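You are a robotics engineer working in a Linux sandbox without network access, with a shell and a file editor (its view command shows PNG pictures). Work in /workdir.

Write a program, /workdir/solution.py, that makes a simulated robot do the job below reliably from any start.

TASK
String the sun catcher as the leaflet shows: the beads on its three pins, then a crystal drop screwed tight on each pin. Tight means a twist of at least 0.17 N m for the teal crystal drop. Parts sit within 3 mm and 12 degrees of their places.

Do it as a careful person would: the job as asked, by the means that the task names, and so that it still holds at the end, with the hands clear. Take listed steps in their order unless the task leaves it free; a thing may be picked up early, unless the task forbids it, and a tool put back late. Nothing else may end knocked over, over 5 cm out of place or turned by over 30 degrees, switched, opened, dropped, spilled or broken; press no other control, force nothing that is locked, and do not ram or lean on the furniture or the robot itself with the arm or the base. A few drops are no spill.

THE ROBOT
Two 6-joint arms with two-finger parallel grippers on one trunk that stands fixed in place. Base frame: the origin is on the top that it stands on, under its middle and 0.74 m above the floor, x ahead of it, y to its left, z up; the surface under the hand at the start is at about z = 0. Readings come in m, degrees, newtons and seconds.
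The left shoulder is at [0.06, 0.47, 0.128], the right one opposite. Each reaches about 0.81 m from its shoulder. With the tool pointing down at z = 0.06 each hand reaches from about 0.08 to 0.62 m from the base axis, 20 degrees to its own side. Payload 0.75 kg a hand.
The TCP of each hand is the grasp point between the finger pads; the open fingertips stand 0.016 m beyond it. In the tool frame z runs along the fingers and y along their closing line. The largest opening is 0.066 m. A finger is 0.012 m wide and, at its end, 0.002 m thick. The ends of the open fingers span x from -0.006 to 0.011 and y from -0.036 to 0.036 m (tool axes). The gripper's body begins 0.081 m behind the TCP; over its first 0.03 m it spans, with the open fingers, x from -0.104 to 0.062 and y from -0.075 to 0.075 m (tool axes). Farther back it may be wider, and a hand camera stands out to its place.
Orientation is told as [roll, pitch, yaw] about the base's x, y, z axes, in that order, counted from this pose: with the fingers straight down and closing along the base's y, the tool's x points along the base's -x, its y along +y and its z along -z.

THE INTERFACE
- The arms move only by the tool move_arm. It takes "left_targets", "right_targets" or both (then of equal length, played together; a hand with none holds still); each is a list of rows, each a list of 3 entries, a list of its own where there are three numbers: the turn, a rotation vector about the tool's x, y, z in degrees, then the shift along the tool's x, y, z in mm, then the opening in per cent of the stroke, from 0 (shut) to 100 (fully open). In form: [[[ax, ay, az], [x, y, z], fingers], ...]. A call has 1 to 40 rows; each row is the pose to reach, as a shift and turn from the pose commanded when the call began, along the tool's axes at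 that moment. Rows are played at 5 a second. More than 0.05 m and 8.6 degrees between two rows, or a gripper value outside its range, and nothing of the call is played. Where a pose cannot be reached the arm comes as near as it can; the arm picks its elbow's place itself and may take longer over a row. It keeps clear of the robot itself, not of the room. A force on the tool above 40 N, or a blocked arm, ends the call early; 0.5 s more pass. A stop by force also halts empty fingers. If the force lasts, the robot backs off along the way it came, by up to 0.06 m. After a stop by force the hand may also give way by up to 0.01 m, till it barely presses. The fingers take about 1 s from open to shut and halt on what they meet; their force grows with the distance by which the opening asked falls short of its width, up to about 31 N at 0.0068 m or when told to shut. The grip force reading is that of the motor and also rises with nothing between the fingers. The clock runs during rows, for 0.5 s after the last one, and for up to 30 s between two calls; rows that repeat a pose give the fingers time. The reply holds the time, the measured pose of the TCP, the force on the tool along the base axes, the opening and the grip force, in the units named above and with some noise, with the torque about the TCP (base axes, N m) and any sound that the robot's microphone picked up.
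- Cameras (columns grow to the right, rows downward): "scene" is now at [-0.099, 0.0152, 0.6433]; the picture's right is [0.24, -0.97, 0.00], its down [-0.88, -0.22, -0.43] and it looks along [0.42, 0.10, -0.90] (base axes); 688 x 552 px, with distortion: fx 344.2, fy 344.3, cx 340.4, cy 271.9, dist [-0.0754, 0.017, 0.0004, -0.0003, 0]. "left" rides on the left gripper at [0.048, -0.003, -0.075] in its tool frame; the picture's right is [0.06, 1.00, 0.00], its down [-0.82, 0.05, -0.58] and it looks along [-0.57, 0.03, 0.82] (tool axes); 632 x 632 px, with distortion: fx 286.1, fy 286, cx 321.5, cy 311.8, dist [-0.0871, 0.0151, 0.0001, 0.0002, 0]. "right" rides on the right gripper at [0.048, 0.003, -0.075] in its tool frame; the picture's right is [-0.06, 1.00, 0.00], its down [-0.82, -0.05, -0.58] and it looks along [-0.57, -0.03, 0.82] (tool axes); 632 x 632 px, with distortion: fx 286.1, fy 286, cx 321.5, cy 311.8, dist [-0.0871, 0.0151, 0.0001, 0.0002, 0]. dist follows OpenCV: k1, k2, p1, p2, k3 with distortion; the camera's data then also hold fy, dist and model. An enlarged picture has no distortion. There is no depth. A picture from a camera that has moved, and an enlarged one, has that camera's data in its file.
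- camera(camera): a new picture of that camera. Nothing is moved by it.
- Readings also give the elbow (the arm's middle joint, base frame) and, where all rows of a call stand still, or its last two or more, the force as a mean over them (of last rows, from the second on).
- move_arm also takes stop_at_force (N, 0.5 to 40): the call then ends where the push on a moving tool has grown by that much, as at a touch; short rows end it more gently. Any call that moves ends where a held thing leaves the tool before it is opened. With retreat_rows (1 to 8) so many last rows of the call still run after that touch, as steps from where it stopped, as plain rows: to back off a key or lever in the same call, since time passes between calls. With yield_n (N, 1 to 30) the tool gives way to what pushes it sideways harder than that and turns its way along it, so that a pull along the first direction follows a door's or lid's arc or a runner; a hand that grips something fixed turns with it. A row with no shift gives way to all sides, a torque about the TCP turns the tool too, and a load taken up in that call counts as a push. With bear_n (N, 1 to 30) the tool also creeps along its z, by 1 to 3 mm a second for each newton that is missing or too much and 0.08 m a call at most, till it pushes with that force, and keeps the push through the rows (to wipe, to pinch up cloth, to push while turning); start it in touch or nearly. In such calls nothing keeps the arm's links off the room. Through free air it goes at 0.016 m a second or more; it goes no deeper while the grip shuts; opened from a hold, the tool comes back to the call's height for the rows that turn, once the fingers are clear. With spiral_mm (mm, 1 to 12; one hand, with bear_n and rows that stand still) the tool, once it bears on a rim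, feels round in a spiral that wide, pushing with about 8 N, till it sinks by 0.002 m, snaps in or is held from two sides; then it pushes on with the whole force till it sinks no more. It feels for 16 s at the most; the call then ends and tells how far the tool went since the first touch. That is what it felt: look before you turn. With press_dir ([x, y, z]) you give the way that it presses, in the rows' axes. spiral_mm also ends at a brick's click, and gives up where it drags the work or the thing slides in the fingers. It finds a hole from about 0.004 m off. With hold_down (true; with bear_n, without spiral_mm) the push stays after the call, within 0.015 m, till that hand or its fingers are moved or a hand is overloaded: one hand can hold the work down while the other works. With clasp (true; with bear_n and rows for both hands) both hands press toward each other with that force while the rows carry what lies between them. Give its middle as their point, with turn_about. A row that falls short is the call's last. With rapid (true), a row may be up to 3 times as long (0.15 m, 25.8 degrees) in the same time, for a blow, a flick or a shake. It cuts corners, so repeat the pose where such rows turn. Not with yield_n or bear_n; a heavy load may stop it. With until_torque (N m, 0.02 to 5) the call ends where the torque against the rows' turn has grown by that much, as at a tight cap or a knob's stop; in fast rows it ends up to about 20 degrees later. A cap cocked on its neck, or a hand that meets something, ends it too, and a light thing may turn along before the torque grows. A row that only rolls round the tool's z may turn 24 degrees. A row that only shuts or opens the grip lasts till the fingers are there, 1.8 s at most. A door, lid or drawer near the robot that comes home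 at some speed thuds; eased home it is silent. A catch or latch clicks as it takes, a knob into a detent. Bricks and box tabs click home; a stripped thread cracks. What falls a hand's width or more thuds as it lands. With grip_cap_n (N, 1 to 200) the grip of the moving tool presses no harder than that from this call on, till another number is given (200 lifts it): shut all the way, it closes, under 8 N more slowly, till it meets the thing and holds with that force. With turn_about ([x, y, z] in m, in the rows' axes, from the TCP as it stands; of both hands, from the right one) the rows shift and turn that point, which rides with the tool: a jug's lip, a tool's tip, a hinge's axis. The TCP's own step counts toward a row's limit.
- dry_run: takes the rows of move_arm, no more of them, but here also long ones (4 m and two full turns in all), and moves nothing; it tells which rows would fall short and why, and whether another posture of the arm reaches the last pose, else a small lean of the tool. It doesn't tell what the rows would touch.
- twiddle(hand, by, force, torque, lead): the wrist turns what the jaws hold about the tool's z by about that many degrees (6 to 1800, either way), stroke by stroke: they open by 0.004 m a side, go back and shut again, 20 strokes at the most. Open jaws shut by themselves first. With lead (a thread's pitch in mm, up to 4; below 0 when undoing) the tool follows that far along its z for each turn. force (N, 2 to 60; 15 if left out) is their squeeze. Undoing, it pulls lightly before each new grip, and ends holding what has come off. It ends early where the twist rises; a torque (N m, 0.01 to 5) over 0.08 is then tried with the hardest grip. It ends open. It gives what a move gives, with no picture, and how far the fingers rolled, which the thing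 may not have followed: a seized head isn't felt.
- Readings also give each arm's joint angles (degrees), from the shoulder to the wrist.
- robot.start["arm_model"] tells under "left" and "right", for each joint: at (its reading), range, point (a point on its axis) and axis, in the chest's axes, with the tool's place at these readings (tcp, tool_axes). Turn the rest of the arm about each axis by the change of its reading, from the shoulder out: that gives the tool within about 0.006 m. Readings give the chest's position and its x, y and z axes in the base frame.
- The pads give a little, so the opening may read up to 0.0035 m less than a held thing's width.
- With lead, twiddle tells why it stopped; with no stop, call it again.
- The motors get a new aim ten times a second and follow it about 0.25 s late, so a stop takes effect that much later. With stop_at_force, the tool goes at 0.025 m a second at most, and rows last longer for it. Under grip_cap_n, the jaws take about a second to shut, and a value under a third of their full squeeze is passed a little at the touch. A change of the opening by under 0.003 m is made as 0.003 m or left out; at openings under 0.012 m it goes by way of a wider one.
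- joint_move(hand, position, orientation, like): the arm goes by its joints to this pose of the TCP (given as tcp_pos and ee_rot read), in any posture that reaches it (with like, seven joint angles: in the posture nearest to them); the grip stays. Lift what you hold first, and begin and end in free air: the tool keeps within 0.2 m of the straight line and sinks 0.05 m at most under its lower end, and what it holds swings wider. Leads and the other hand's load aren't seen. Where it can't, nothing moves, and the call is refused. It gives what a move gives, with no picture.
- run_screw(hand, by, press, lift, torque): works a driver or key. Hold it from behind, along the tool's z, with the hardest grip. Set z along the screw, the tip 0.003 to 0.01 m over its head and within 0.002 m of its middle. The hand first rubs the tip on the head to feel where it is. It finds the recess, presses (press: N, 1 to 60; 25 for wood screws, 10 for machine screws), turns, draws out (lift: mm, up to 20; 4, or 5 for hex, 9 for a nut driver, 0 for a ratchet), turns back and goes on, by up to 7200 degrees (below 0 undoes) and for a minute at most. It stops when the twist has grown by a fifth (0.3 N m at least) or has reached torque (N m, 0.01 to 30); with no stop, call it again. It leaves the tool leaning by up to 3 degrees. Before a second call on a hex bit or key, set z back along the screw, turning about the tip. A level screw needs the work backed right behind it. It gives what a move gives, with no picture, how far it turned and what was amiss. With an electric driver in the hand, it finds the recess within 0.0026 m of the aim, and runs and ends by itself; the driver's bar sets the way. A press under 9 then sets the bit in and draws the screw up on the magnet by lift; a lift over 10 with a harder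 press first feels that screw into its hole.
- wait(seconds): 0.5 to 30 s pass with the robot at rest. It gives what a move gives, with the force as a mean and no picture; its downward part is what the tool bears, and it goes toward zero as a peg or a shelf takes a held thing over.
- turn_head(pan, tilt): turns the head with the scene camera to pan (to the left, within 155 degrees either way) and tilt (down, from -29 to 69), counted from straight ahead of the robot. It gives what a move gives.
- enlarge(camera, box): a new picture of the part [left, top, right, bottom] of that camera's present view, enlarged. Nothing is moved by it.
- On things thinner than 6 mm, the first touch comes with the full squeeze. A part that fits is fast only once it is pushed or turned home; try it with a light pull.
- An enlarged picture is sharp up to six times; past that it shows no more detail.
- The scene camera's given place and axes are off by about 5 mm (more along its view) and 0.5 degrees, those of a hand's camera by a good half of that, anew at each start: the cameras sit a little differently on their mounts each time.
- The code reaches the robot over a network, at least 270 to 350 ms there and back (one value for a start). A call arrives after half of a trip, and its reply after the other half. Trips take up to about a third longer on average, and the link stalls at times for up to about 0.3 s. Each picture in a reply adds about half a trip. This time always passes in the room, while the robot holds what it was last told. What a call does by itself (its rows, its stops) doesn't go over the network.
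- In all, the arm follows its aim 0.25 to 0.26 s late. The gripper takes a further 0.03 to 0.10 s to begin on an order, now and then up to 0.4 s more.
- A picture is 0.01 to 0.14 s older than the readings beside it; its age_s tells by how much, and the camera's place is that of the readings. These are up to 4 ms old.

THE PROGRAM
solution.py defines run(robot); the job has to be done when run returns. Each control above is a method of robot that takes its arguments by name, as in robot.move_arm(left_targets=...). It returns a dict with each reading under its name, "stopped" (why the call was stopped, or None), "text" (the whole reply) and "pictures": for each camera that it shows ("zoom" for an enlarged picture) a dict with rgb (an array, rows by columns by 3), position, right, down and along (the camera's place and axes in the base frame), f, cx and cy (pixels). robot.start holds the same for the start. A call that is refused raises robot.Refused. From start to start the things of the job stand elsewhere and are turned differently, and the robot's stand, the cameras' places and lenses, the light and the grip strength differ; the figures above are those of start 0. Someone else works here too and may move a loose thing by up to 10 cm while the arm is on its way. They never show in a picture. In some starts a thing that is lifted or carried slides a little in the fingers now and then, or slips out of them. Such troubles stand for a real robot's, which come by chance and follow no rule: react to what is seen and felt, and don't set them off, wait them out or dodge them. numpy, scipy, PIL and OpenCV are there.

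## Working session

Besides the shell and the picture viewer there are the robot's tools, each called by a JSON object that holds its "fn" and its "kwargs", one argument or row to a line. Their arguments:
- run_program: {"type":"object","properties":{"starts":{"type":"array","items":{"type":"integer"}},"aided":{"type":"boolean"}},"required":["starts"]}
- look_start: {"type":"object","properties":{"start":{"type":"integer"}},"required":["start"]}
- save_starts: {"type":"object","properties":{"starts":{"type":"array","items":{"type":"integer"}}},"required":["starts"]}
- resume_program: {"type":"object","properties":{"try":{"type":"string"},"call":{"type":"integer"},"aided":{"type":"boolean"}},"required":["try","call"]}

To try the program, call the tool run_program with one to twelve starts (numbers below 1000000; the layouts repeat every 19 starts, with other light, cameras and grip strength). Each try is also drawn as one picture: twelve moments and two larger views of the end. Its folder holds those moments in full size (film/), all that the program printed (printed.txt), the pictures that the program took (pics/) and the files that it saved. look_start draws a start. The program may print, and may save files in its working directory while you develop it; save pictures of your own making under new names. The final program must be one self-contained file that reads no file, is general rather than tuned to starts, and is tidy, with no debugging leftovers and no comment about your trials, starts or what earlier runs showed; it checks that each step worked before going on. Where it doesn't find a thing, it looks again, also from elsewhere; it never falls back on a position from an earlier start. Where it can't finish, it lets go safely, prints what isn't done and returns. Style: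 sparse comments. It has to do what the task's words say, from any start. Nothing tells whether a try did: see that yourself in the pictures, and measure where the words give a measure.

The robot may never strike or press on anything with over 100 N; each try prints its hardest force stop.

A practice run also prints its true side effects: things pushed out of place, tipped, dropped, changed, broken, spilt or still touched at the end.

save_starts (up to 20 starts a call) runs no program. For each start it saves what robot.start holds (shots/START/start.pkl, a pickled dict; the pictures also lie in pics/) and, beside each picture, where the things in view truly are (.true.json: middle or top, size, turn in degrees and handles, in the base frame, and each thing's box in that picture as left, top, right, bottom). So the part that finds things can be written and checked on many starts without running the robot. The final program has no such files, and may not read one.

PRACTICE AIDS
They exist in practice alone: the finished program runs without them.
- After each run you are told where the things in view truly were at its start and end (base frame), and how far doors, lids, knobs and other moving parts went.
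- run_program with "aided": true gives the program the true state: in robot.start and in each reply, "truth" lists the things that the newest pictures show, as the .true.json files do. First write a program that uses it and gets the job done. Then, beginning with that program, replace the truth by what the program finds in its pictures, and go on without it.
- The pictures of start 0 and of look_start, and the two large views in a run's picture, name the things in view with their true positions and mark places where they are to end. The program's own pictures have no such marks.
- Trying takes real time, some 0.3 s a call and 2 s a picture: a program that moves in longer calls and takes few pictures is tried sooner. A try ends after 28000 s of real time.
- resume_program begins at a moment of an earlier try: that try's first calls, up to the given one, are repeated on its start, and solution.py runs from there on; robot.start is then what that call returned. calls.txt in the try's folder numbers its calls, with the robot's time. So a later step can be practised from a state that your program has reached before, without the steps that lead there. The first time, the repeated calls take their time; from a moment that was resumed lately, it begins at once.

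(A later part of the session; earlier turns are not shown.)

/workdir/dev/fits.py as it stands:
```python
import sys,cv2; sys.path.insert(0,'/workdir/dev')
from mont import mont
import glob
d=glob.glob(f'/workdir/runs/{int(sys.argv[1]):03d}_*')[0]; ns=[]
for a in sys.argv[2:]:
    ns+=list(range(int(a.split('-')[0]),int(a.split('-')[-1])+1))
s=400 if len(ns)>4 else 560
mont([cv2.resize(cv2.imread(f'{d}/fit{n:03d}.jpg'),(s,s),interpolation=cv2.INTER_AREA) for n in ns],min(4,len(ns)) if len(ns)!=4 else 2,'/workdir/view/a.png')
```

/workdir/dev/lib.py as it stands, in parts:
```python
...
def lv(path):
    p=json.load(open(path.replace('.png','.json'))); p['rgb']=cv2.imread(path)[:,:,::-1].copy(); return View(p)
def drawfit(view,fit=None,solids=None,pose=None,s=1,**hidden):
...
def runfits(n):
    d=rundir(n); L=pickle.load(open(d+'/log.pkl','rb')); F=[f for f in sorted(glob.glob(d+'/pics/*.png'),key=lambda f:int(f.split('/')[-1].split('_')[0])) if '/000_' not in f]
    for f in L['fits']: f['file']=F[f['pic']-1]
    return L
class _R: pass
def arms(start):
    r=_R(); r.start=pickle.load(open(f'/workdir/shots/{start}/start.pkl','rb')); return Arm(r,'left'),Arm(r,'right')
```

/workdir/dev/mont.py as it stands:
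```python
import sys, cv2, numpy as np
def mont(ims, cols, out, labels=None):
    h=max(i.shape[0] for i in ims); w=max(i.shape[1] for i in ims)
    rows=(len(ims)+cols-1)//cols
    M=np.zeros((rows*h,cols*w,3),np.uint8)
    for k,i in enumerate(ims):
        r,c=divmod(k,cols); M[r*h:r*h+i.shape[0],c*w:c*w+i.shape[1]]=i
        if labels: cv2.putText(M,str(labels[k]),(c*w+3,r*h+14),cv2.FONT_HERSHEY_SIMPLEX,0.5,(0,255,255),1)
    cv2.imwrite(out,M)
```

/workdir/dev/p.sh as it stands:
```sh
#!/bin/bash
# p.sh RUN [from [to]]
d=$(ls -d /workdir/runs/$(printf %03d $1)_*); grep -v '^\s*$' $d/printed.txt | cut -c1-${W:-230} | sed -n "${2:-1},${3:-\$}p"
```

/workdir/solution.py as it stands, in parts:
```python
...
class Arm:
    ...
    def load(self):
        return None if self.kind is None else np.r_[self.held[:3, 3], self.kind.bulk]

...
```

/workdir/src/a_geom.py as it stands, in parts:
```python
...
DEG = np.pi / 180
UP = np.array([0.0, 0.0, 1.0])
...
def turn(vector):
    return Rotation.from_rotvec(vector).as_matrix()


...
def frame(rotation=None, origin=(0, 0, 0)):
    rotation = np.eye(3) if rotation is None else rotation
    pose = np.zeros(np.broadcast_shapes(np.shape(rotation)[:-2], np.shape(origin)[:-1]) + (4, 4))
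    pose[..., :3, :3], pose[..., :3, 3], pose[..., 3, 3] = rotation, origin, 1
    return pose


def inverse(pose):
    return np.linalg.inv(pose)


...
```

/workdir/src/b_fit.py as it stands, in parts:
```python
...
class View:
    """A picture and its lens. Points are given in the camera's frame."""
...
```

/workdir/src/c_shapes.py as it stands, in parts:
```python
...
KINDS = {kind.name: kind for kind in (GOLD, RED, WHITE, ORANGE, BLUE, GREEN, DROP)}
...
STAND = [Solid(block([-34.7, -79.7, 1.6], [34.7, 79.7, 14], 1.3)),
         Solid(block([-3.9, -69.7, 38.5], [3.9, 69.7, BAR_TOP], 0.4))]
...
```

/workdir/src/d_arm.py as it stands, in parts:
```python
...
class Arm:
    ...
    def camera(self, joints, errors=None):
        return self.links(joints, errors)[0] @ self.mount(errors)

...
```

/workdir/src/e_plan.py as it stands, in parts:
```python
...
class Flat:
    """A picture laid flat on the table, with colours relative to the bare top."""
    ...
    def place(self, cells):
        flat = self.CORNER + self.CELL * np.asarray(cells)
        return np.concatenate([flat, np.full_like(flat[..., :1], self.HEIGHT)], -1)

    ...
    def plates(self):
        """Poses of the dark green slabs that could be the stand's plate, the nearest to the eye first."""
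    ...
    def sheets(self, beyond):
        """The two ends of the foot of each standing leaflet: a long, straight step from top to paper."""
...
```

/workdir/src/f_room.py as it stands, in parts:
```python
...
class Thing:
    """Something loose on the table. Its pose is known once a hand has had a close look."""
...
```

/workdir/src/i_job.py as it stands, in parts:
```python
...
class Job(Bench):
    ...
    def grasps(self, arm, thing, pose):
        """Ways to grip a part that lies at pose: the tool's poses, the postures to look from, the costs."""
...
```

```bash
cd /workdir; grep -a '^2218 ' runs/013*/printed.txt | sed -E "s/ left joints allow a turn about the tool's z of: \[[^]]*\]//g" | cut -c1-700; ls runs/013*/ ; ls runs/013*/film
```

```text
2218 0.8 0.25|2219 0.8 0.20|2220 0.9 0.26|2221 1.0 0.25|2222 1.0 0.21|2223 0.7 0.24|2224 0.7 0.24|2225 1.1 0.27|2226 0.8 0.24|2227 0.7 0.21|2228 1.2 0.31|2229 0.9 0.26|2230 0.9 0.25|2231 1.0 0.28|2232 1.0 0.24|2233 1.6 0.28|2234 1.1 0.29|2235 1.1 0.20|2236 0.9 0.29|2237 1.5 0.29|2238 1.0 0.29|2239 1.2 0.30|2240 1.3 0.28|2241 1.3 0.29|2242 1.0 0.27|2243 1.0 0.30|2244 1.0 0.27|2245 1.6 0.34|2246 1.2 0.30|2247 1.1 0.27|
calls.txt
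film
film.png
fit001.jpg
fit002.jpg
fit003.jpg
fit004.jpg
fit005.jpg
fit006.jpg
fit007.jpg
fit008.jpg
fit009.jpg
fit010.jpg
fit011.jpg
fit012.jpg
fit013.jpg
fit014.jpg
fit015.jpg
fit016.jpg
fit017.jpg
fit018.jpg
fit019.jpg
fit020.jpg
fit021.jpg
fit022.jpg
fit023.jpg
fit024.jpg
fit025.jpg
fit026.jpg
fit027.jpg
fit028.jpg
fit029.jpg
fit030.jpg
fit031.jpg
fit032.jpg
fit033.jpg
fit034.jpg
fit035.jpg
fit036.jpg
fit037.jpg
fit038.jpg
fit039.jpg
fit040.jpg
fit041.jpg
fit042.jpg
fit043.jpg
fit044.jpg
fit045.jpg
fit046.jpg
fit047.jpg
fit048.jpg
fit049.jpg
fit050.jpg
fit051.jpg
fit052.jpg
fit053.jpg
fit054.jpg
fit055.jpg
fit056.jpg
fit057.jpg
fit058.jpg
fit059.jpg
fit060.jpg
fit061.jpg
fit062.jpg
fit063.jpg
fit064.jpg
fit065.jpg
fit066.jpg
fit067.jpg
fit068.jpg
fit069.jpg
fit070.jpg
fit071.jpg
fit072.jpg
fit073.jpg
fit074.jpg
fit075.jpg
fit076.jpg
fit077.jpg
fit078.jpg
fit079.jpg
fit080.jpg
fit081.jpg
fit082.jpg
fit083.jpg
fit084.jpg
fit085.jpg
fit086.jpg
fit087.jpg
fit088.jpg
fit089.jpg
fit090.jpg
fit091.jpg
fit092.jpg
fit093.jpg
fit094.jpg
fit095.jpg
fit096.jpg
fit097.jpg
fit098.jpg
fit099.jpg
fit100.jpg
fit101.jpg
fit102.jpg
fit103.jpg
fit104.jpg
fit105.jpg
fit106.jpg
fit107.jpg
fit108.jpg
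fit109.jpg
fit110.jpg
fit111.jpg
fit112.jpg
fit113.jpg
fit114.jpg
fit115.jpg
fit116.jpg
fit117.jpg
fit118.jpg
fit119.jpg
fit120.jpg
fit121.jpg
fit122.jpg
fit123.jpg
fit124.jpg
fit125.jpg
fit126.jpg
fit127.jpg
fit128.jpg
fit129.jpg
fit130.jpg
fit131.jpg
fit132.jpg
fit133.jpg
fit134.jpg
fit135.jpg
fit136.jpg
fit137.jpg
fit138.jpg
fit139.jpg
fit140.jpg
fit141.jpg
fit142.jpg
fit143.jpg
fit144.jpg
fit145.jpg
fit146.jpg
fit147.jpg
fit148.jpg
fit149.jpg
fit150.jpg
fit151.jpg
fit152.jpg
fit153.jpg
fit154.jpg
fit155.jpg
fit156.jpg
fit157.jpg
fit158.jpg
fit159.jpg
fit160.jpg
fit161.jpg
fit162.jpg
fit163.jpg
fit164.jpg
fit165.jpg
fit166.jpg
fit167.jpg
fit168.jpg
fit169.jpg
fit170.jpg
fit171.jpg
fit172.jpg
fit173.jpg
fit174.jpg
fit175.jpg
fit176.jpg
fit177.jpg
fit178.jpg
fit179.jpg
fit180.jpg
fit181.jpg
fit182.jpg
fit183.jpg
fit184.jpg
fit185.jpg
fit186.jpg
fit187.jpg
fit188.jpg
fit189.jpg
fit190.jpg
fit191.jpg
fit192.jpg
fit193.jpg
fit194.jpg
fit195.jpg
fit196.jpg
fit197.jpg
fit198.jpg
fit199.jpg
fit200.jpg
fit201.jpg
fit202.jpg
log.pkl
pics
printed.txt
solution.py
00_0s.png
01_75s.png
02_164s.png
03_262s.png
04_509s.png
05_775s.png
06_1075s.png
07_1472s.png
08_2011s.png
09_2306s.png
10_2309s.png
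11_2312s.png
```

```bash
cd /workdir; python3 dev/fits.py 13 139 141 168 170 200 202; tail -25 runs/013*/calls.txt | cut -c1-160; python3 - <<'E'
import cv2,glob,numpy as np
fs=sorted(glob.glob('/workdir/runs/013*/film/*.png'))[6:]
ims=[cv2.imread(f) for f in fs]; print(ims[0].shape)
h,w=ims[0].shape[:2]
ims=[cv2.resize(i,(640,int(640*h/w))) for i in ims]
cv2.imwrite('/workdir/view/b.png',np.vstack([np.hstack(ims[:3]),np.hstack(ims[3:6])]))
E
```

```text
1317 2273.2 s move_arm
1318 2274.6 s move_arm
1319 2276.1 s move_arm
1320 2277.6 s move_arm
1321 2279.0 s move_arm
1322 2280.4 s move_arm
1323 2281.9 s move_arm
1324 2283.3 s move_arm
1325 2284.8 s move_arm
1326 2286.2 s move_arm
1327 2287.6 s move_arm
1328 2289.0 s move_arm
1329 2290.5 s move_arm
1330 2290.9 s enlarge
1331 2292.5 s dry_run
1332 2294.2 s move_arm
1333 2296.1 s move_arm
1334 2296.5 s dry_run
1335 2305.3 s move_arm
1336 2305.6 s camera
1337 2306.8 s camera
1338 2308.1 s camera
1339 2309.3 s camera
1340 2310.5 s camera
1341 2311.6 s camera
(400, 640, 3)
```

View /workdir/view/a.png

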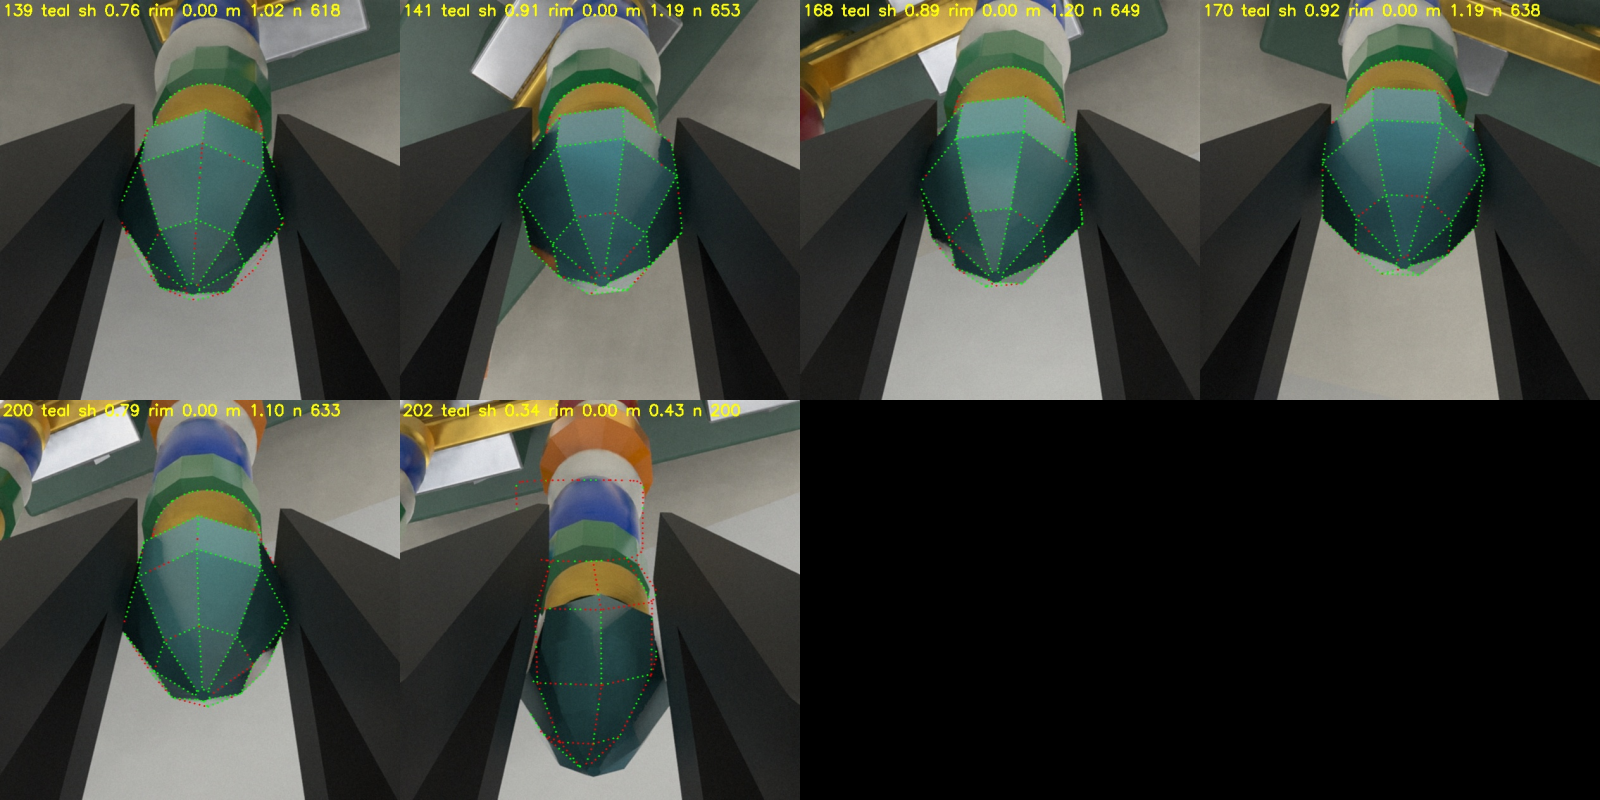

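```bash
cd /workdir; ls -l --time-style=full-iso runs/013*/solution.py runs/013*/printed.txt runs/013*/pics | sed -n '1,6p;$p' | cut -c20-; grep -n enlarge runs/013*/calls.txt | awk '$2>1000 && $2<1200'; head -5 runs/013*/calls.txt; python3 - <<'E'
import json,glob
t=json.load(open(glob.glob('/workdir/shots/1/pics/*scene*.true.json')[0]))
t=t if isinstance(t,list) else t.get('things',t)
for x in t:
    if 'drop' in str(x) or 'stand' in str(x) or 'frame' in str(x) or 'bar' in str(x): print(str(x)[:400])
E
```

```text
agent 43112 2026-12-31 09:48:11.290252040 +0000 runs/013_start1/printed.txt
agent 77930 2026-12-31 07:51:27.374551254 +0000 runs/013_start1/solution.py

s:

agent    274 1970-01-01 00:00:00.000000000 +0000 000_left.json
agent 558563 1970-01-01 00:00:00.000000000 +0000 970_zoom.png
636:636 1009.9 s enlarge
640:640 1025.8 s enlarge
680:680 1082.4 s enlarge
684:684 1098.2 s enlarge
706:706 1129.2 s enlarge
710:710 1139.8 s enlarge
742:742 1191.4 s enlarge
1 1.3 s turn_head
2 1.7 s dry_run
3 3.9 s move_arm
4 4.3 s dry_run
5 6.5 s move_arm
{'name': 'blue barrel bead', 'centre': [0.245, 0.445, 0.01], 'size': [0.017, 0.017, 0.02], 'yaw': -98.0, 'tilt': 0, 'foot_top_z': [0.0, 0.02], 'box': [213, 237, 221, 245]}
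{'name': 'blue barrel bead', 'centre': [0.24, -0.141, 0.01], 'size': [0.017, 0.017, 0.02], 'yaw': 47.0, 'tilt': 0, 'foot_top_z': [0.0, 0.02], 'box': [445, 294, 454, 303]}
{'name': 'blue barrel bead', 'centre': [0.384, 0.145, 0.01], 'size': [0.017, 0.017, 0.02], 'yaw': -99.0, 'tilt': 0, 'foot_top_z': [0.0, 0.02], 'box': [341, 219, 348, 227]}
{'name': 'teal crystal drop', 'centre': [0.154, -0.145, 0.01], 'size': [0.02, 0.02, 0.037], 'yaw': 22.0, 'tilt': 90, 'foot_top_z': [0.0, 0.02], 'box': [441, 326, 452, 343]}
```

```bash
cd /workdir; for r in runs/0{08,09,10,11,12,13}*; do echo $r $(stat -c %y $r/solution.py | cut -c12-19) $(stat -c %y $r/printed.txt | cut -c12-19) $(tail -1 $r/calls.txt); done; tail -22 runs/012*/calls.txt | tr '\n' ';'; W=420 dev/p.sh 12 | sed -E "s/ left joints allow a turn about the tool's z of: \[[^]]*\]//g" | tail -12
```

```text
runs/008_start1 07:13:27 07:15:42 82 148.6 s camera
runs/009_start1 07:16:50 07:18:48 81 137.2 s enlarge
runs/010_start1 07:25:38 07:26:31 37 58.7 s enlarge
runs/011_start1 07:27:26 07:33:42 95 440.7 s move_arm
runs/012_start1 07:35:13 07:43:49 282 508.1 s enlarge
runs/013_start1 07:51:27 09:48:11 1341 2311.6 s camera
261 476.2 s move_arm;262 477.8 s move_arm;263 479.5 s move_arm;264 481.1 s move_arm;265 482.8 s move_arm;266 484.4 s move_arm;267 486.1 s move_arm;268 487.8 s move_arm;269 489.4 s move_arm;270 491.0 s move_arm;271 492.6 s move_arm;272 494.2 s move_arm;273 495.9 s move_arm;274 497.5 s move_arm;275 499.1 s move_arm;276 500.7 s move_arm;277 501.0 s enlarge;278 502.8 s move_arm;279 504.2 s move_arm;280 505.7 s move_arm;281 507.8 s move_arm;282 508.1 s enlarge;q130 lag 0.72 M 0.07 z 20.2 F 0.6 | q113 lag 0.57 M 0.10 z 20.2 F -0.1 | q98 lag 0.85 M 0.07 z 20.3 F -0.8 | q82 lag 0.83 M 0.08 z 20.3 F -0.8 | q66 lag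 0.83 M 0.06 z 20.3 F -0.4 | q50 lag 0.83 M 0.10 z 20.0 F -0.3 | q33 lag 0.47 M 0.11 z 20.0 F -0.6 | q18 lag 0.86 M 0.08 z 20.0 F -0.6 | q1 lag 0.48 M 0.10 z 19.9 F 0.5 | q-14 lag 0.84 M 0.09 z 20.1 F -0.4 | q-31 lag 0.57 M 0.02 z 20.1 F -0.2 | q-46 lag 0.65 M 0.05 z 
  # 32 teal sh 0.95 rim 0.00 m 1.20 n 632 [-0.1 -0.1  0.2] [-0.   0.7  1.1]
 held [ 0.4 -0.1  7.7] [-0.8 -0.6] width 18.6
 off [-0.5 -0.3 -6.4] [-1.7  0.5 -0.8]
  # 33 free sh 0.99 rim 0.00 m 1.25 n 660 [0.  0.  0.1] [ 0. -0. -0.]
free [-0.6 -0.3 -6.5] 0.47782385576415093
regrip True [ 0.1 -0.4  6.2] 18.599999999999998
q144 lag 0.62 M 0.09 z 18.2 F 0.4 | q143 lag 0.64 M 0.09 z 18.2 F 0.0 | q141 lag 0.75 M 0.06 z 18.2 F 0.0 | q140 lag 0.88 M 0.11 z 18.2 F -0.1 | q138 lag 0.91 M 0.12 z 18.2 F 0.3 | q137 lag 0.68 M 0.08 z 18.2 F 0.1 | q135 lag 0.56 M 0.08 z 18.2 F 0.5 | q134 lag 0.64 M 0.09 z 18.1 F -0.7 | q132 lag 0.51 M 0.09 z 18.2 F 0.3 | q131 lag 0.78 M 0.11 z 18.2 F -0.8 | q129 lag 0.82 M 0.10 z 18.2 F 0.6 | q128 lag 0.86 M 0.10 
  # 34 teal sh 0.94 rim 0.00 m 1.21 n 701 [ 0.4 -0.2 -0.3] [ 0.   0.7 -0.1]
 held [ 0.4 -0.1  6. ] [-1.   0.3] width 18.6
 off [-0.3 -0.1 -6.4] [-0.2  0.5 -0.3]
q125 lag 0.15 M -0.05 z 18.4 F -0.2 | q126 lag 0.04 M -0.09 z 18.4 F -0.1 |                                                                                                                                                                                                                                                                                                                                                         
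```

```bash
cd /workdir; cat > dev/exp6.py <<'E'
import numpy as np
def run(robot):
    S=dict(op=0,cmd=0.0,q0=robot.start.get("left_joint angles",[0])[-1],y=None,tot=0.0)
    def truth():
        r=robot.enlarge(camera="left",box=[216,250,416,450])
        t=[x for x in r["truth"] if "drop" in x["name"] and x["centre"][2]>0.08]
        if not t: return "-"
        t=t[0]; y=t["yaw"]
        if S["y"] is not None: S["tot"]+=(S["y"]-y+180)%360-180
        S["y"]=y
        return "d%.0f z%.1f"%(S["tot"],1000*t["centre"][2])
    def roll(d,hold=2,step=8,look=True,say=True,**o):
        n=int(np.ceil(abs(d)/step)); rows=[[[0,0,d*min(k,n)/n],[0,0,0],S["op"]] for k in range(1,n+hold+1)]
        r=robot.move_arm(left_targets=rows,**o); S["cmd"]+=d; S["q"]=r["left_joint angles"][-1]; S["r"]=r
        if say: print("%.1f q%.1f M%.2f"%(S["cmd"],S["q0"]-S["q"],r["left_moment"][2]),truth() if look else "",r["stopped"] or "",end="|")
        return r["left_moment"][2]
    def grip(op):
        S["op"]=op; r=robot.move_arm(left_targets=[[[0,0,0],[0,0,0],op]]*2); print("\ngrip",r["left_width"],r["left_gripper_force"],r["left_moment"][2],truth())
    def back(d=None):
        grip(45); roll(S["q"]-140 if d is None else d,look=False); grip(0)
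    r=robot.enlarge(camera="left",box=[216,250,416,450]); print([x for x in r["truth"] if "drop" in x["name"]][:1])
    truth(); high=0
    for k in range(80):
        m=roll(16 if high==0 else 4)
        high+=m>0.17
        if high>8: break
        if S["q"]<-130: back()
    back(-10)
    for k in range(6): roll(2)
    print("\nundo")
    back(0.01)
    for k in range(10): roll(-0.5,step=1)
    for k in range(8): roll(-6)
    print("\nuntil")
    for t in (0.08,0.15,0.2):
        roll(48,step=4,until_torque=t); print(S["r"]["text"][:150].replace("\n"," "))
    roll(-40); grip(45); print()
    r=robot.twiddle(hand="left",by=90,force=15,torque=0.2); print([l for l in r["text"].split("\n") if not l.startswith(("left_","right_","chest","head","truth"))][:4],truth())
E
cp dev/exp6.py solution.py
```

```text
(no output)
```

{"fn": "resume_program", "kwargs": {
  "try": "012_start1",
  "call": 277,
  "aided": true
}}

```text
start 1: the program ran to its end; ended at 671 s after 145 calls; force stops 0; side effects: none; picture: runs/014_start1/film.png
truly, at the start (base frame, m): gold spacer bead middle [0.134, 0.33, 0.005], turned 146.0 degrees; blue barrel bead middle [0.245, 0.445, 0.01], turned -98.0 degrees; white pearl bead middle [0.35, 0.069, 0.008], turned 117.0 degrees; green faceted bead middle [0.343, 0.362, 0.008], turned 62.0 degrees; gold spacer bead middle [0.085, -0.049, 0.005], turned 123.0 degrees; red round bead middle [0.047, 0.119, 0.009], turned -114.0 degrees; white pearl bead middle [0.21, -0.077, 0.008], turned 59.0 degrees; orange faceted bead middle [0.2, 0.227, 0.01], turned -168.0 degrees; white pearl bead middle [0.331, 0.197, 0.008], turned -52.0 degrees; blue barrel bead middle [0.24, -0.141, 0.01], turned 47.0 degrees; green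 faceted bead middle [0.286, -0.104, 0.008], turned -169.0 degrees; gold spacer bead middle [0.241, -0.031, 0.005], turned -81.0 degrees; blue barrel bead middle [0.384, 0.145, 0.01], turned -99.0 degrees; white pearl bead middle [0.305, 0.097, 0.008], turned -89.0 degrees; green faceted bead middle [0.225, 0.267, 0.008], turned 73.0 degrees; teal crystal drop middle [0.154, -0.145, 0.01], turned 22.0 degrees
truly, at the end (base frame, m): gold spacer bead middle [0.134, 0.33, 0.005], turned 146.0 degrees; blue barrel bead middle [0.245, 0.445, 0.01], turned -98.0 degrees; white pearl bead middle [0.35, 0.069, 0.008], turned 117.0 degrees; green faceted bead middle [0.343, 0.362, 0.008], turned 62.0 degrees; gold spacer bead middle [0.085, -0.049, 0.005], turned 123.0 degrees; red round bead middle [0.047, 0.119, 0.009], turned -114.0 degrees; white pearl bead middle [0.21, -0.077, 0.008], turned 59.0 degrees; orange faceted bead middle [0.2, 0.227, 0.01], turned -168.0 degrees; white pearl bead middle [0.331, 0.197, 0.008], turned -52.0 degrees; blue barrel bead middle [0.24, -0.141, 0.01], turned 47.0 degrees; green faceted bead middle [0.286, -0.104, 0.008], turned -169.0 degrees; gold spacer bead middle [0.241, -0.031, 0.005], turned -81.0 degrees; blue barrel bead middle [0.384, 0.145, 0.01], turned -99.0 degrees; white pearl bead middle [0.305, 0.097, 0.008], turned -89.0 degrees; green faceted bead middle [0.225, 0.267, 0.008], turned 73.0 degrees; teal crystal drop middle [0.154, -0.145, 0.01], turned 22.0 degrees
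2 M0.06 - |32.0 q32.6 M0.04 - |48.0 q48.1 M0.08 - |64.0 q64.2 M0.09 - |80.0 q80.4 M0.08 - |96.0 q96.3 M0.06 - |112.0 q112.4 M0.09 - |128.0 q128.2 M0.14 - |144.0 q144.2 M0.09 - |160.0 q160.5 M0.07 - |176.0 q176.1 M0.07 - |192.0 q192.5 M0.07 - |208.0 q208.2 M0.09 - |224.0 q224.3 M0.08 - |240.0 q240.5 M0.03 - |256.0 q256.2 M0.10 - |
grip 0.0296 0.0 0.05 -
-15.4 q-14.3 M-0.07  |
grip 0.0186 24.8 -0.07 -
0.6 q0.9 M0.07 - |16.6 q17.1 M0.08 - |32.6 q32.9 M0.10 - |48.6 q49.0 M0.09 - |64.6 q64.6 M0.12 - |80.6 q80.7 M0.07 - |96.6 q96.9 M0.07 - |112.6 q112.9 M0.08 - |128.6 q128.7 M0.13 - |144.6 q144.2 M0.27 - |148.6 q148.3 M0.30 - |152.6 q152.3 M0.30 - |156.6 q156.1 M0.34 - |160.6 q160.3 M0.34 - |164.6 q164.2 M0.29 - |168.6 q167.9 M0.36 - |172.6 q172.3 M0.39 - |176.6 q176.0 M0.41 - |
grip 0.0295 0.2 0.03 -
166.6 q168.0 M-0.08  |
grip 0.0186 25.1 0.0 -
168.6 q168.5 M0.36 - |170.6 q170.0 M0.36 - |172.6 q171.9 M0.42 - |174.6 q174.3 M0.41 - |176.6 q176.2 M0.37 - |178.6 q178.2 M0.39 - |
undo

grip 0.0295 0.0 0.06 -
178.6 q178.8 M0.04  |
grip 0.0184 25.1 0.1 -
178.1 q178.8 M0.00 - |177.6 q178.8 M-0.09 - |177.1 q178.5 M-0.28 - |176.6 q178.1 M-0.26 - |176.1 q177.8 M-0.27 - |175.6 q176.9 M-0.31 - |175.1 q176.4 M-0.27 - |174.6 q176.0 M-0.26 - |174.1 q175.7 M-0.28 - |173.6 q175.2 M-0.27 - |167.6 q169.3 M-0.30 - |161.6 q163.5 M-0.23 - |155.6 q157.0 M-0.20 - |149.6 q151.0 M-0.16 - |143.6 q144.7 M-0.09 - |137.6 q138.8 M-0.06 - |131.6 q132.7 M-0.03 - |125.6 q126.6 M-0.08 - |
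until
173.6 q155.7 M-0.17 - stopped in row 8 (left hand): the torque grew by the amount asked; the commanded pose is now the measured one|time_s: 646.6 left_tcp_pos: [0.24, 0.1651, 0.1315] left_ee_rot: [1.8, 2.6, -92.7] left_ft_force: [-0.8, 0.2, 1.6] left_moment: [-0.03, -0.14, -0.17] l
221.6 q165.5 M-0.27 - stopped in row 4 (left hand): the torque grew by the amount asked; the commanded pose is now the measured one|time_s: 648.8 left_tcp_pos: [0.24, 0.1651, 0.1315] left_ee_rot: [1.3, 2.9, -102.7] left_ft_force: [1.2, 0.4, 1.7] left_moment: [-0.04, -0.1, -0.27] le
269.6 q169.7 M-0.31 - stopped in row 3 (left hand): the torque grew by the amount asked; the commanded pose is now the measured one|time_s: 650.7 left_tcp_pos: [0.2401, 0.1651, 0.1314] left_ee_rot: [1.1, 2.9, -106.8] left_ft_force: [-0.6, 0.5, 1.1] left_moment: [-0.09, 0.05, -0.31]
229.6 q129.3 M-0.10 - |
grip 0.0296 0.0 -0.05 -

['time_s: 670.2', 'fingers rolled: 40.0', 'strokes: 2', 'stopped: the twist at the wrist rose to the torque asked for'] -
```

```bash
cd /workdir; cat dev/lib.py; cat dev/fits.py; ls runs/013*/pics | tail -30 | tr '\n' ' '
```

```text
import glob,sys,json,pickle
sys.path.insert(0,'/workdir/dev')
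def _load(g,upto='z'):
    for f in sorted(glob.glob('/workdir/src/*.py')):
        if f.split('/')[-1][0]<=upto: exec(compile(open(f).read(),f,'exec'),g)
_load(globals())
np.set_printoptions(suppress=True,linewidth=200,precision=2)
from mont import mont
def lv(path):
    p=json.load(open(path.replace('.png','.json'))); p['rgb']=cv2.imread(path)[:,:,::-1].copy(); return View(p)
def drawfit(view,fit=None,solids=None,pose=None,s=1,**hidden):
    im=cv2.resize(view.rgb[:,:,::-1],None,fx=s,fy=s,interpolation=cv2.INTER_CUBIC).copy()
    def dot(p,c): cv2.circle(im,(int(((p[0]+.5)*s-.5)*16),int(((p[1]+.5)*s-.5)*16)),12,c,-1,cv2.LINE_AA,4)
    if solids is not None:
        for p in edge_points(view,solids,pose,4,**hidden)[1]: dot(p,(255,0,255))
    if fit is not None and hasattr(fit,'edges'):
        P,_,_,good,_=fit.edges
        for p,g in zip(view.project(carry(fit.pose,P)),good): dot(p,(0,255,0) if g else (0,0,255))
    return im
def rundir(n): return glob.glob(f'/workdir/runs/{int(n):03d}_*')[0]
def runfits(n):
    d=rundir(n); L=pickle.load(open(d+'/log.pkl','rb')); F=[f for f in sorted(glob.glob(d+'/pics/*.png'),key=lambda f:int(f.split('/')[-1].split('_')[0])) if '/000_' not in f]
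    for f in L['fits']: f['file']=F[f['pic']-1]
    return L
class _R: pass
def arms(start):
    r=_R(); r.start=pickle.load(open(f'/workdir/shots/{start}/start.pkl','rb')); return Arm(r,'left'),Arm(r,'right')
import sys,cv2; sys.path.insert(0,'/workdir/dev')
from mont import mont
import glob
d=glob.glob(f'/workdir/runs/{int(sys.argv[1]):03d}_*')[0]; ns=[]
for a in sys.argv[2:]:
    ns+=list(range(int(a.split('-')[0]),int(a.split('-')[-1])+1))
s=400 if len(ns)>4 else 560
mont([cv2.resize(cv2.imread(f'{d}/fit{n:03d}.jpg'),(s,s),interpolation=cv2.INTER_AREA) for n in ns],min(4,len(ns)) if len(ns)!=4 else 2,'/workdir/view/a.png')
848_zoom.json 848_zoom.png 850_zoom.json 850_zoom.png 855_zoom.json 855_zoom.png 862_zoom.json 862_zoom.png 866_zoom.json 866_zoom.png 875_zoom.json 875_zoom.png 879_zoom.json 879_zoom.png 888_zoom.json 888_zoom.png 892_zoom.json 892_zoom.png 900_zoom.json 900_zoom.png 905_zoom.json 905_zoom.png 920_zoom.json 920_zoom.png 924_zoom.json 924_zoom.png 966_zoom.json 966_zoom.png 970_zoom.json 970_zoom.png 
```

```bash
cd /workdir; cat > dev/t_moved.py <<'E'
exec(open('/workdir/dev/lib.py').read())
L=runfits(13); a,_=arms(1); ims=[]
for n in (141,143,170,172,200,202):
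    f=L['fits'][n-1]; v=lv(f['file']); a.errors=f['errors'][0]
    pose=inverse(a.camera(f['joints']))@L['stand']
    im=drawfit(v,None,STAND[:2],pose); cv2.putText(im,str(n),(5,30),0,1,(0,255,255),2); ims.append(cv2.resize(im,(480,480)))
mont(ims,3,'/workdir/view/a.png')
E
python3 dev/t_moved.py
```

```text
(no output)
```

View /workdir/view/a.png

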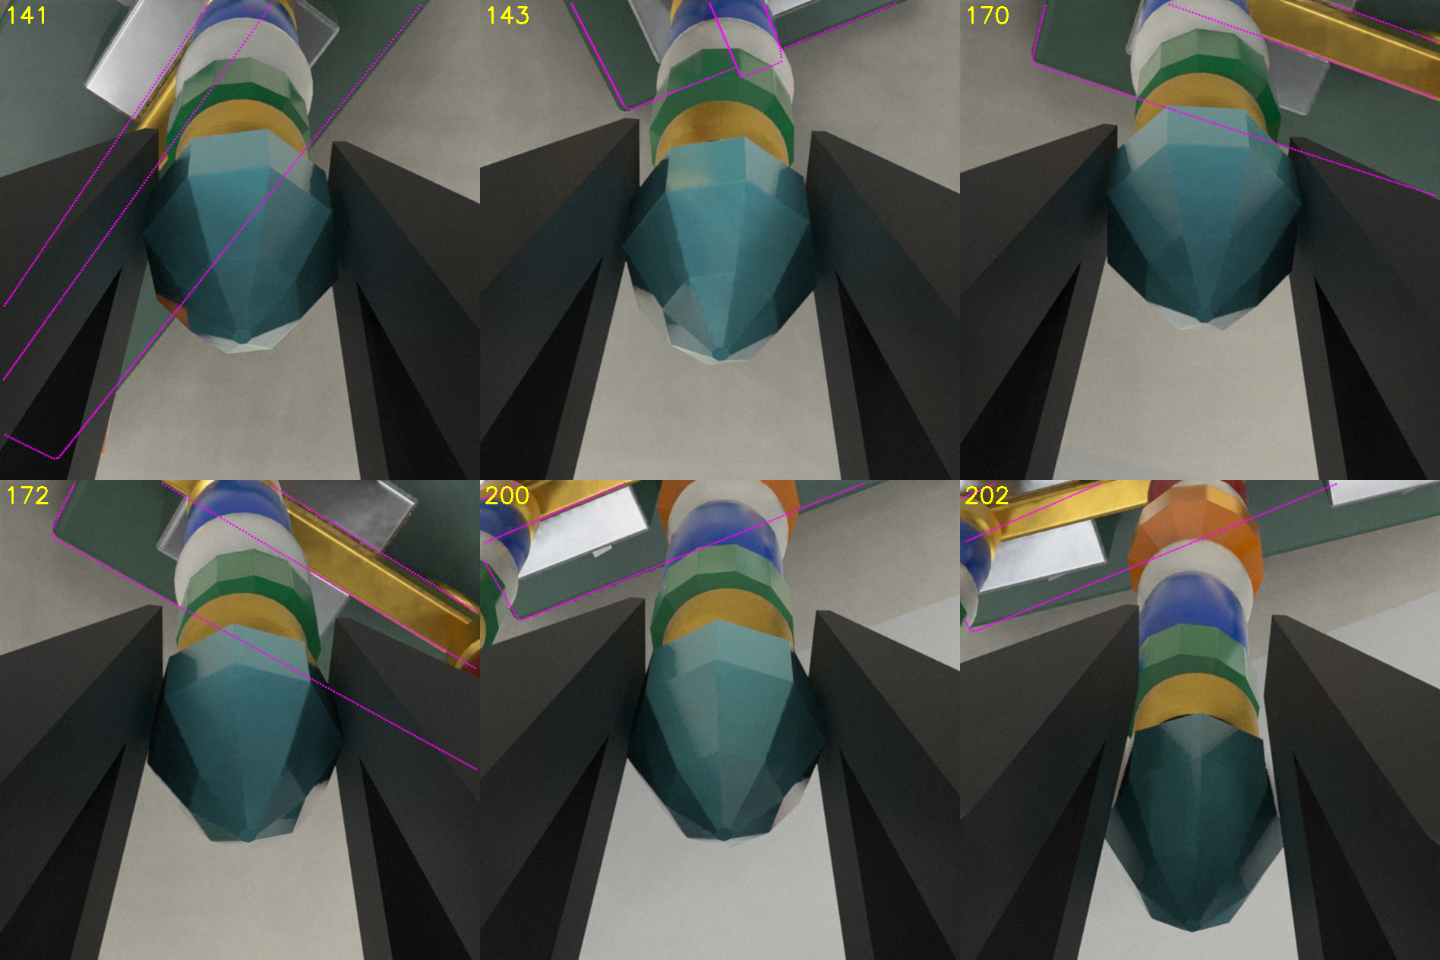

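```bash
cd /workdir; head -c 500 runs/014*/printed.txt; echo; cat > dev/t_feas.py <<'E'
exec(open('/workdir/dev/lib.py').read())
import time
def log(*a): pass
def show(*a): pass
def truth(s):
    T={}
    for f in glob.glob(f'/workdir/shots/{s}/pics/*.true.json'):
        t=json.load(open(f)); t=t if isinstance(t,list) else t.get('things',t)
        for x in t: T[(x['name'],tuple(x['centre']))]=x
    return list(T.values())
def world(s):
    r=_R(); r.start=pickle.load(open(f'/workdir/shots/{s}/start.pkl','rb')); job=Job(r); T=truth(s)
    v=View(r.start['pictures']['scene']); fl=Flat(v,v.told); job.room.stand=fl.plates()[0] if fl.plates() else None
    st=[x for x in T if 'stand' in x['name'] or 'hanger' in x['name'] or 'frame' in x['name']]
    if st: job.room.stand=frame(None,[1000*st[0]['centre'][0],1000*st[0]['centre'][1],0])
    job.room.feet=fl.sheets(job.room.stand[0,3]+50)
    for x in T:
        n=x['name'].split()[0]
        if ('bead' in x['name'] or 'drop' in x['name']):
            p=1000*np.array(x['centre']); R=turn(UP*x['yaw']*DEG)@turn([0,x['tilt']*DEG,0])
            job.room.things.append(Thing(n,p,frame(R,p)))
    return job,T
if __name__=='__main__':
    for s in range(19):
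        job,T=world(s)
        if s==0: print(sorted({x['name'] for x in T}))
        out=[]; far=0
        for t in job.room.things:
            if t.name not in KINDS: continue
            far=min(far,t.place[1]-job.room.stand[1,3])
            c=[job.grasps(a,t,t.pose)[2].min() for a in job.arms]; base=12 if t.name=='teal' else 0
            if c[0]>base+7: out.append('%s(%.0f,%.0f) L%.0f R%.0f'%(t.name,*t.place[:2],*c))
        print(s,len([t for t in job.room.things if t.name in KINDS]),job.room.stand[:2,3].round(),'far %.0f'%far,'; '.join(out))
E
time python3 dev/t_feas.py
```

```text
[{'name': 'teal crystal drop', 'centre': [0.154, -0.145, 0.01], 'size': [0.02, 0.02, 0.037], 'yaw': 22.0, 'tilt': 90, 'foot_top_z': [0.0, 0.02]}]
16.0 q16.2 M0.06 - |32.0 q32.6 M0.04 - |48.0 q48.1 M0.08 - |64.0 q64.2 M0.09 - |80.0 q80.4 M0.08 - |96.0 q96.3 M0.06 - |112.0 q112.4 M0.09 - |128.0 q128.2 M0.14 - |144.0 q144.2 M0.09 - |160.0 q160.5 M0.07 - |176.0 q176.1 M0.07 - |192.0 q192.5 M0.07 - |208.0 q208.2 M0.09 - |224.0 q224.3 M0.08 - |240.0 q240.5 M0.03 - |256.0 q256.2 M0.10 - |
grip 0.0296 0
['blue barrel bead', 'gold spacer bead', 'green faceted bead', 'orange faceted bead', 'red round bead', 'teal crystal drop', 'white pearl bead']
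0 16 [239. 114.] far -252 teal(373,168) L24 R17
1 16 [234. 104.] far -249 teal(154,-145) Linf R18
2 16 [290.  56.] far -268 white(313,-199) L17 R12; white(416,-212) Linf R12; white(554,-198) Linf R13; teal(229,-121) L25 R17
3 16 [280.  58.] far -277 blue(385,-219) Linf R12; white(368,-179) L16 R12
4 16 [293.  61.] far -319 gold(497,-218) Linf R12; white(442,-256) Linf R12; blue(323,-237) Linf R12; blue(357,-147) L16 R12; white(247,-258) L17 R12
5 16 [287. 167.] far -336 gold(265,-169) Linf R12; teal(341,-53) L26 R18
6 16 [291.  60.] far -338 white(442,-216) Linf R14; gold(237,-171) L17 R12; blue(31,-68) Linf R17; white(297,-278) Linf R12; teal(147,-4) L24 R17
7 16 [292.  61.] far -297 white(80,-208) L16 R12; white(297,-236) L17 R12; teal(313,-135) L28 R17
8 16 [294.  68.] far -340 gold(282,-220) Linf R12; white(169,-273) L17 R12; teal(145,-52) L25 R17
9 16 [287.  69.] far -243 white(295,-162) L15 R12; white(403,-150) L17 R12; teal(481,-174) Linf R17
10 16 [283.  62.] far -319 blue(401,-257) Linf R12; white(296,-230) L19 R12; teal(343,-195) Linf R19
11 16 [236.  60.] far -358 gold(72,17) L15 R15; white(256,-288) Linf R12; gold(192,-208) Linf R12; blue(334,-298) Linf R12; white(170,-252) L19 R12; teal(221,-119) L26 R19
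12 16 [282.  68.] far -298 white(408,-230) Linf R12; teal(150,-120) L27 R17
13 16 [289.  65.] far -225 
14 16 [296.  68.] far -347 gold(194,-229) Linf R12; white(402,-194) Linf R12; blue(272,-199) L16 R12; white(258,-279) Linf R12
15 16 [281. 114.] far -285 blue(326,-171) L15 R12; white(424,-119) L16 R12
16 16 [236.  59.] far -298 white(239,-193) L15 R12; teal(278,-239) Linf R17
17 16 [290.  63.] far -325 blue(341,-262) Linf R12; teal(292,-157) Linf R17
18 16 [290. 158.] far -317 gold(151,-159) L15 R12; teal(425,-29) Linf R25
real	1m31.810s
user	1m29.851s
sys	0m2.966s
```

```bash
cd /workdir; python3 - <<'E'
import cv2,glob,json,sys
sys.path.insert(0,'dev')
from mont import mont
ims=[]
for s in range(19):
    f=glob.glob(f'shots/{s}/pics/*scene.png')[0]; im=cv2.imread(f)
    c=cv2.resize(im[0:190,130:560],None,fx=0.93,fy=0.93,interpolation=cv2.INTER_AREA); cv2.putText(c,str(s),(3,20),0,0.7,(0,0,255),2); ims.append(c)
ims.append(ims[0]*0)
mont(ims,4,'view/b.png')
E
```

```text
(no output)
```

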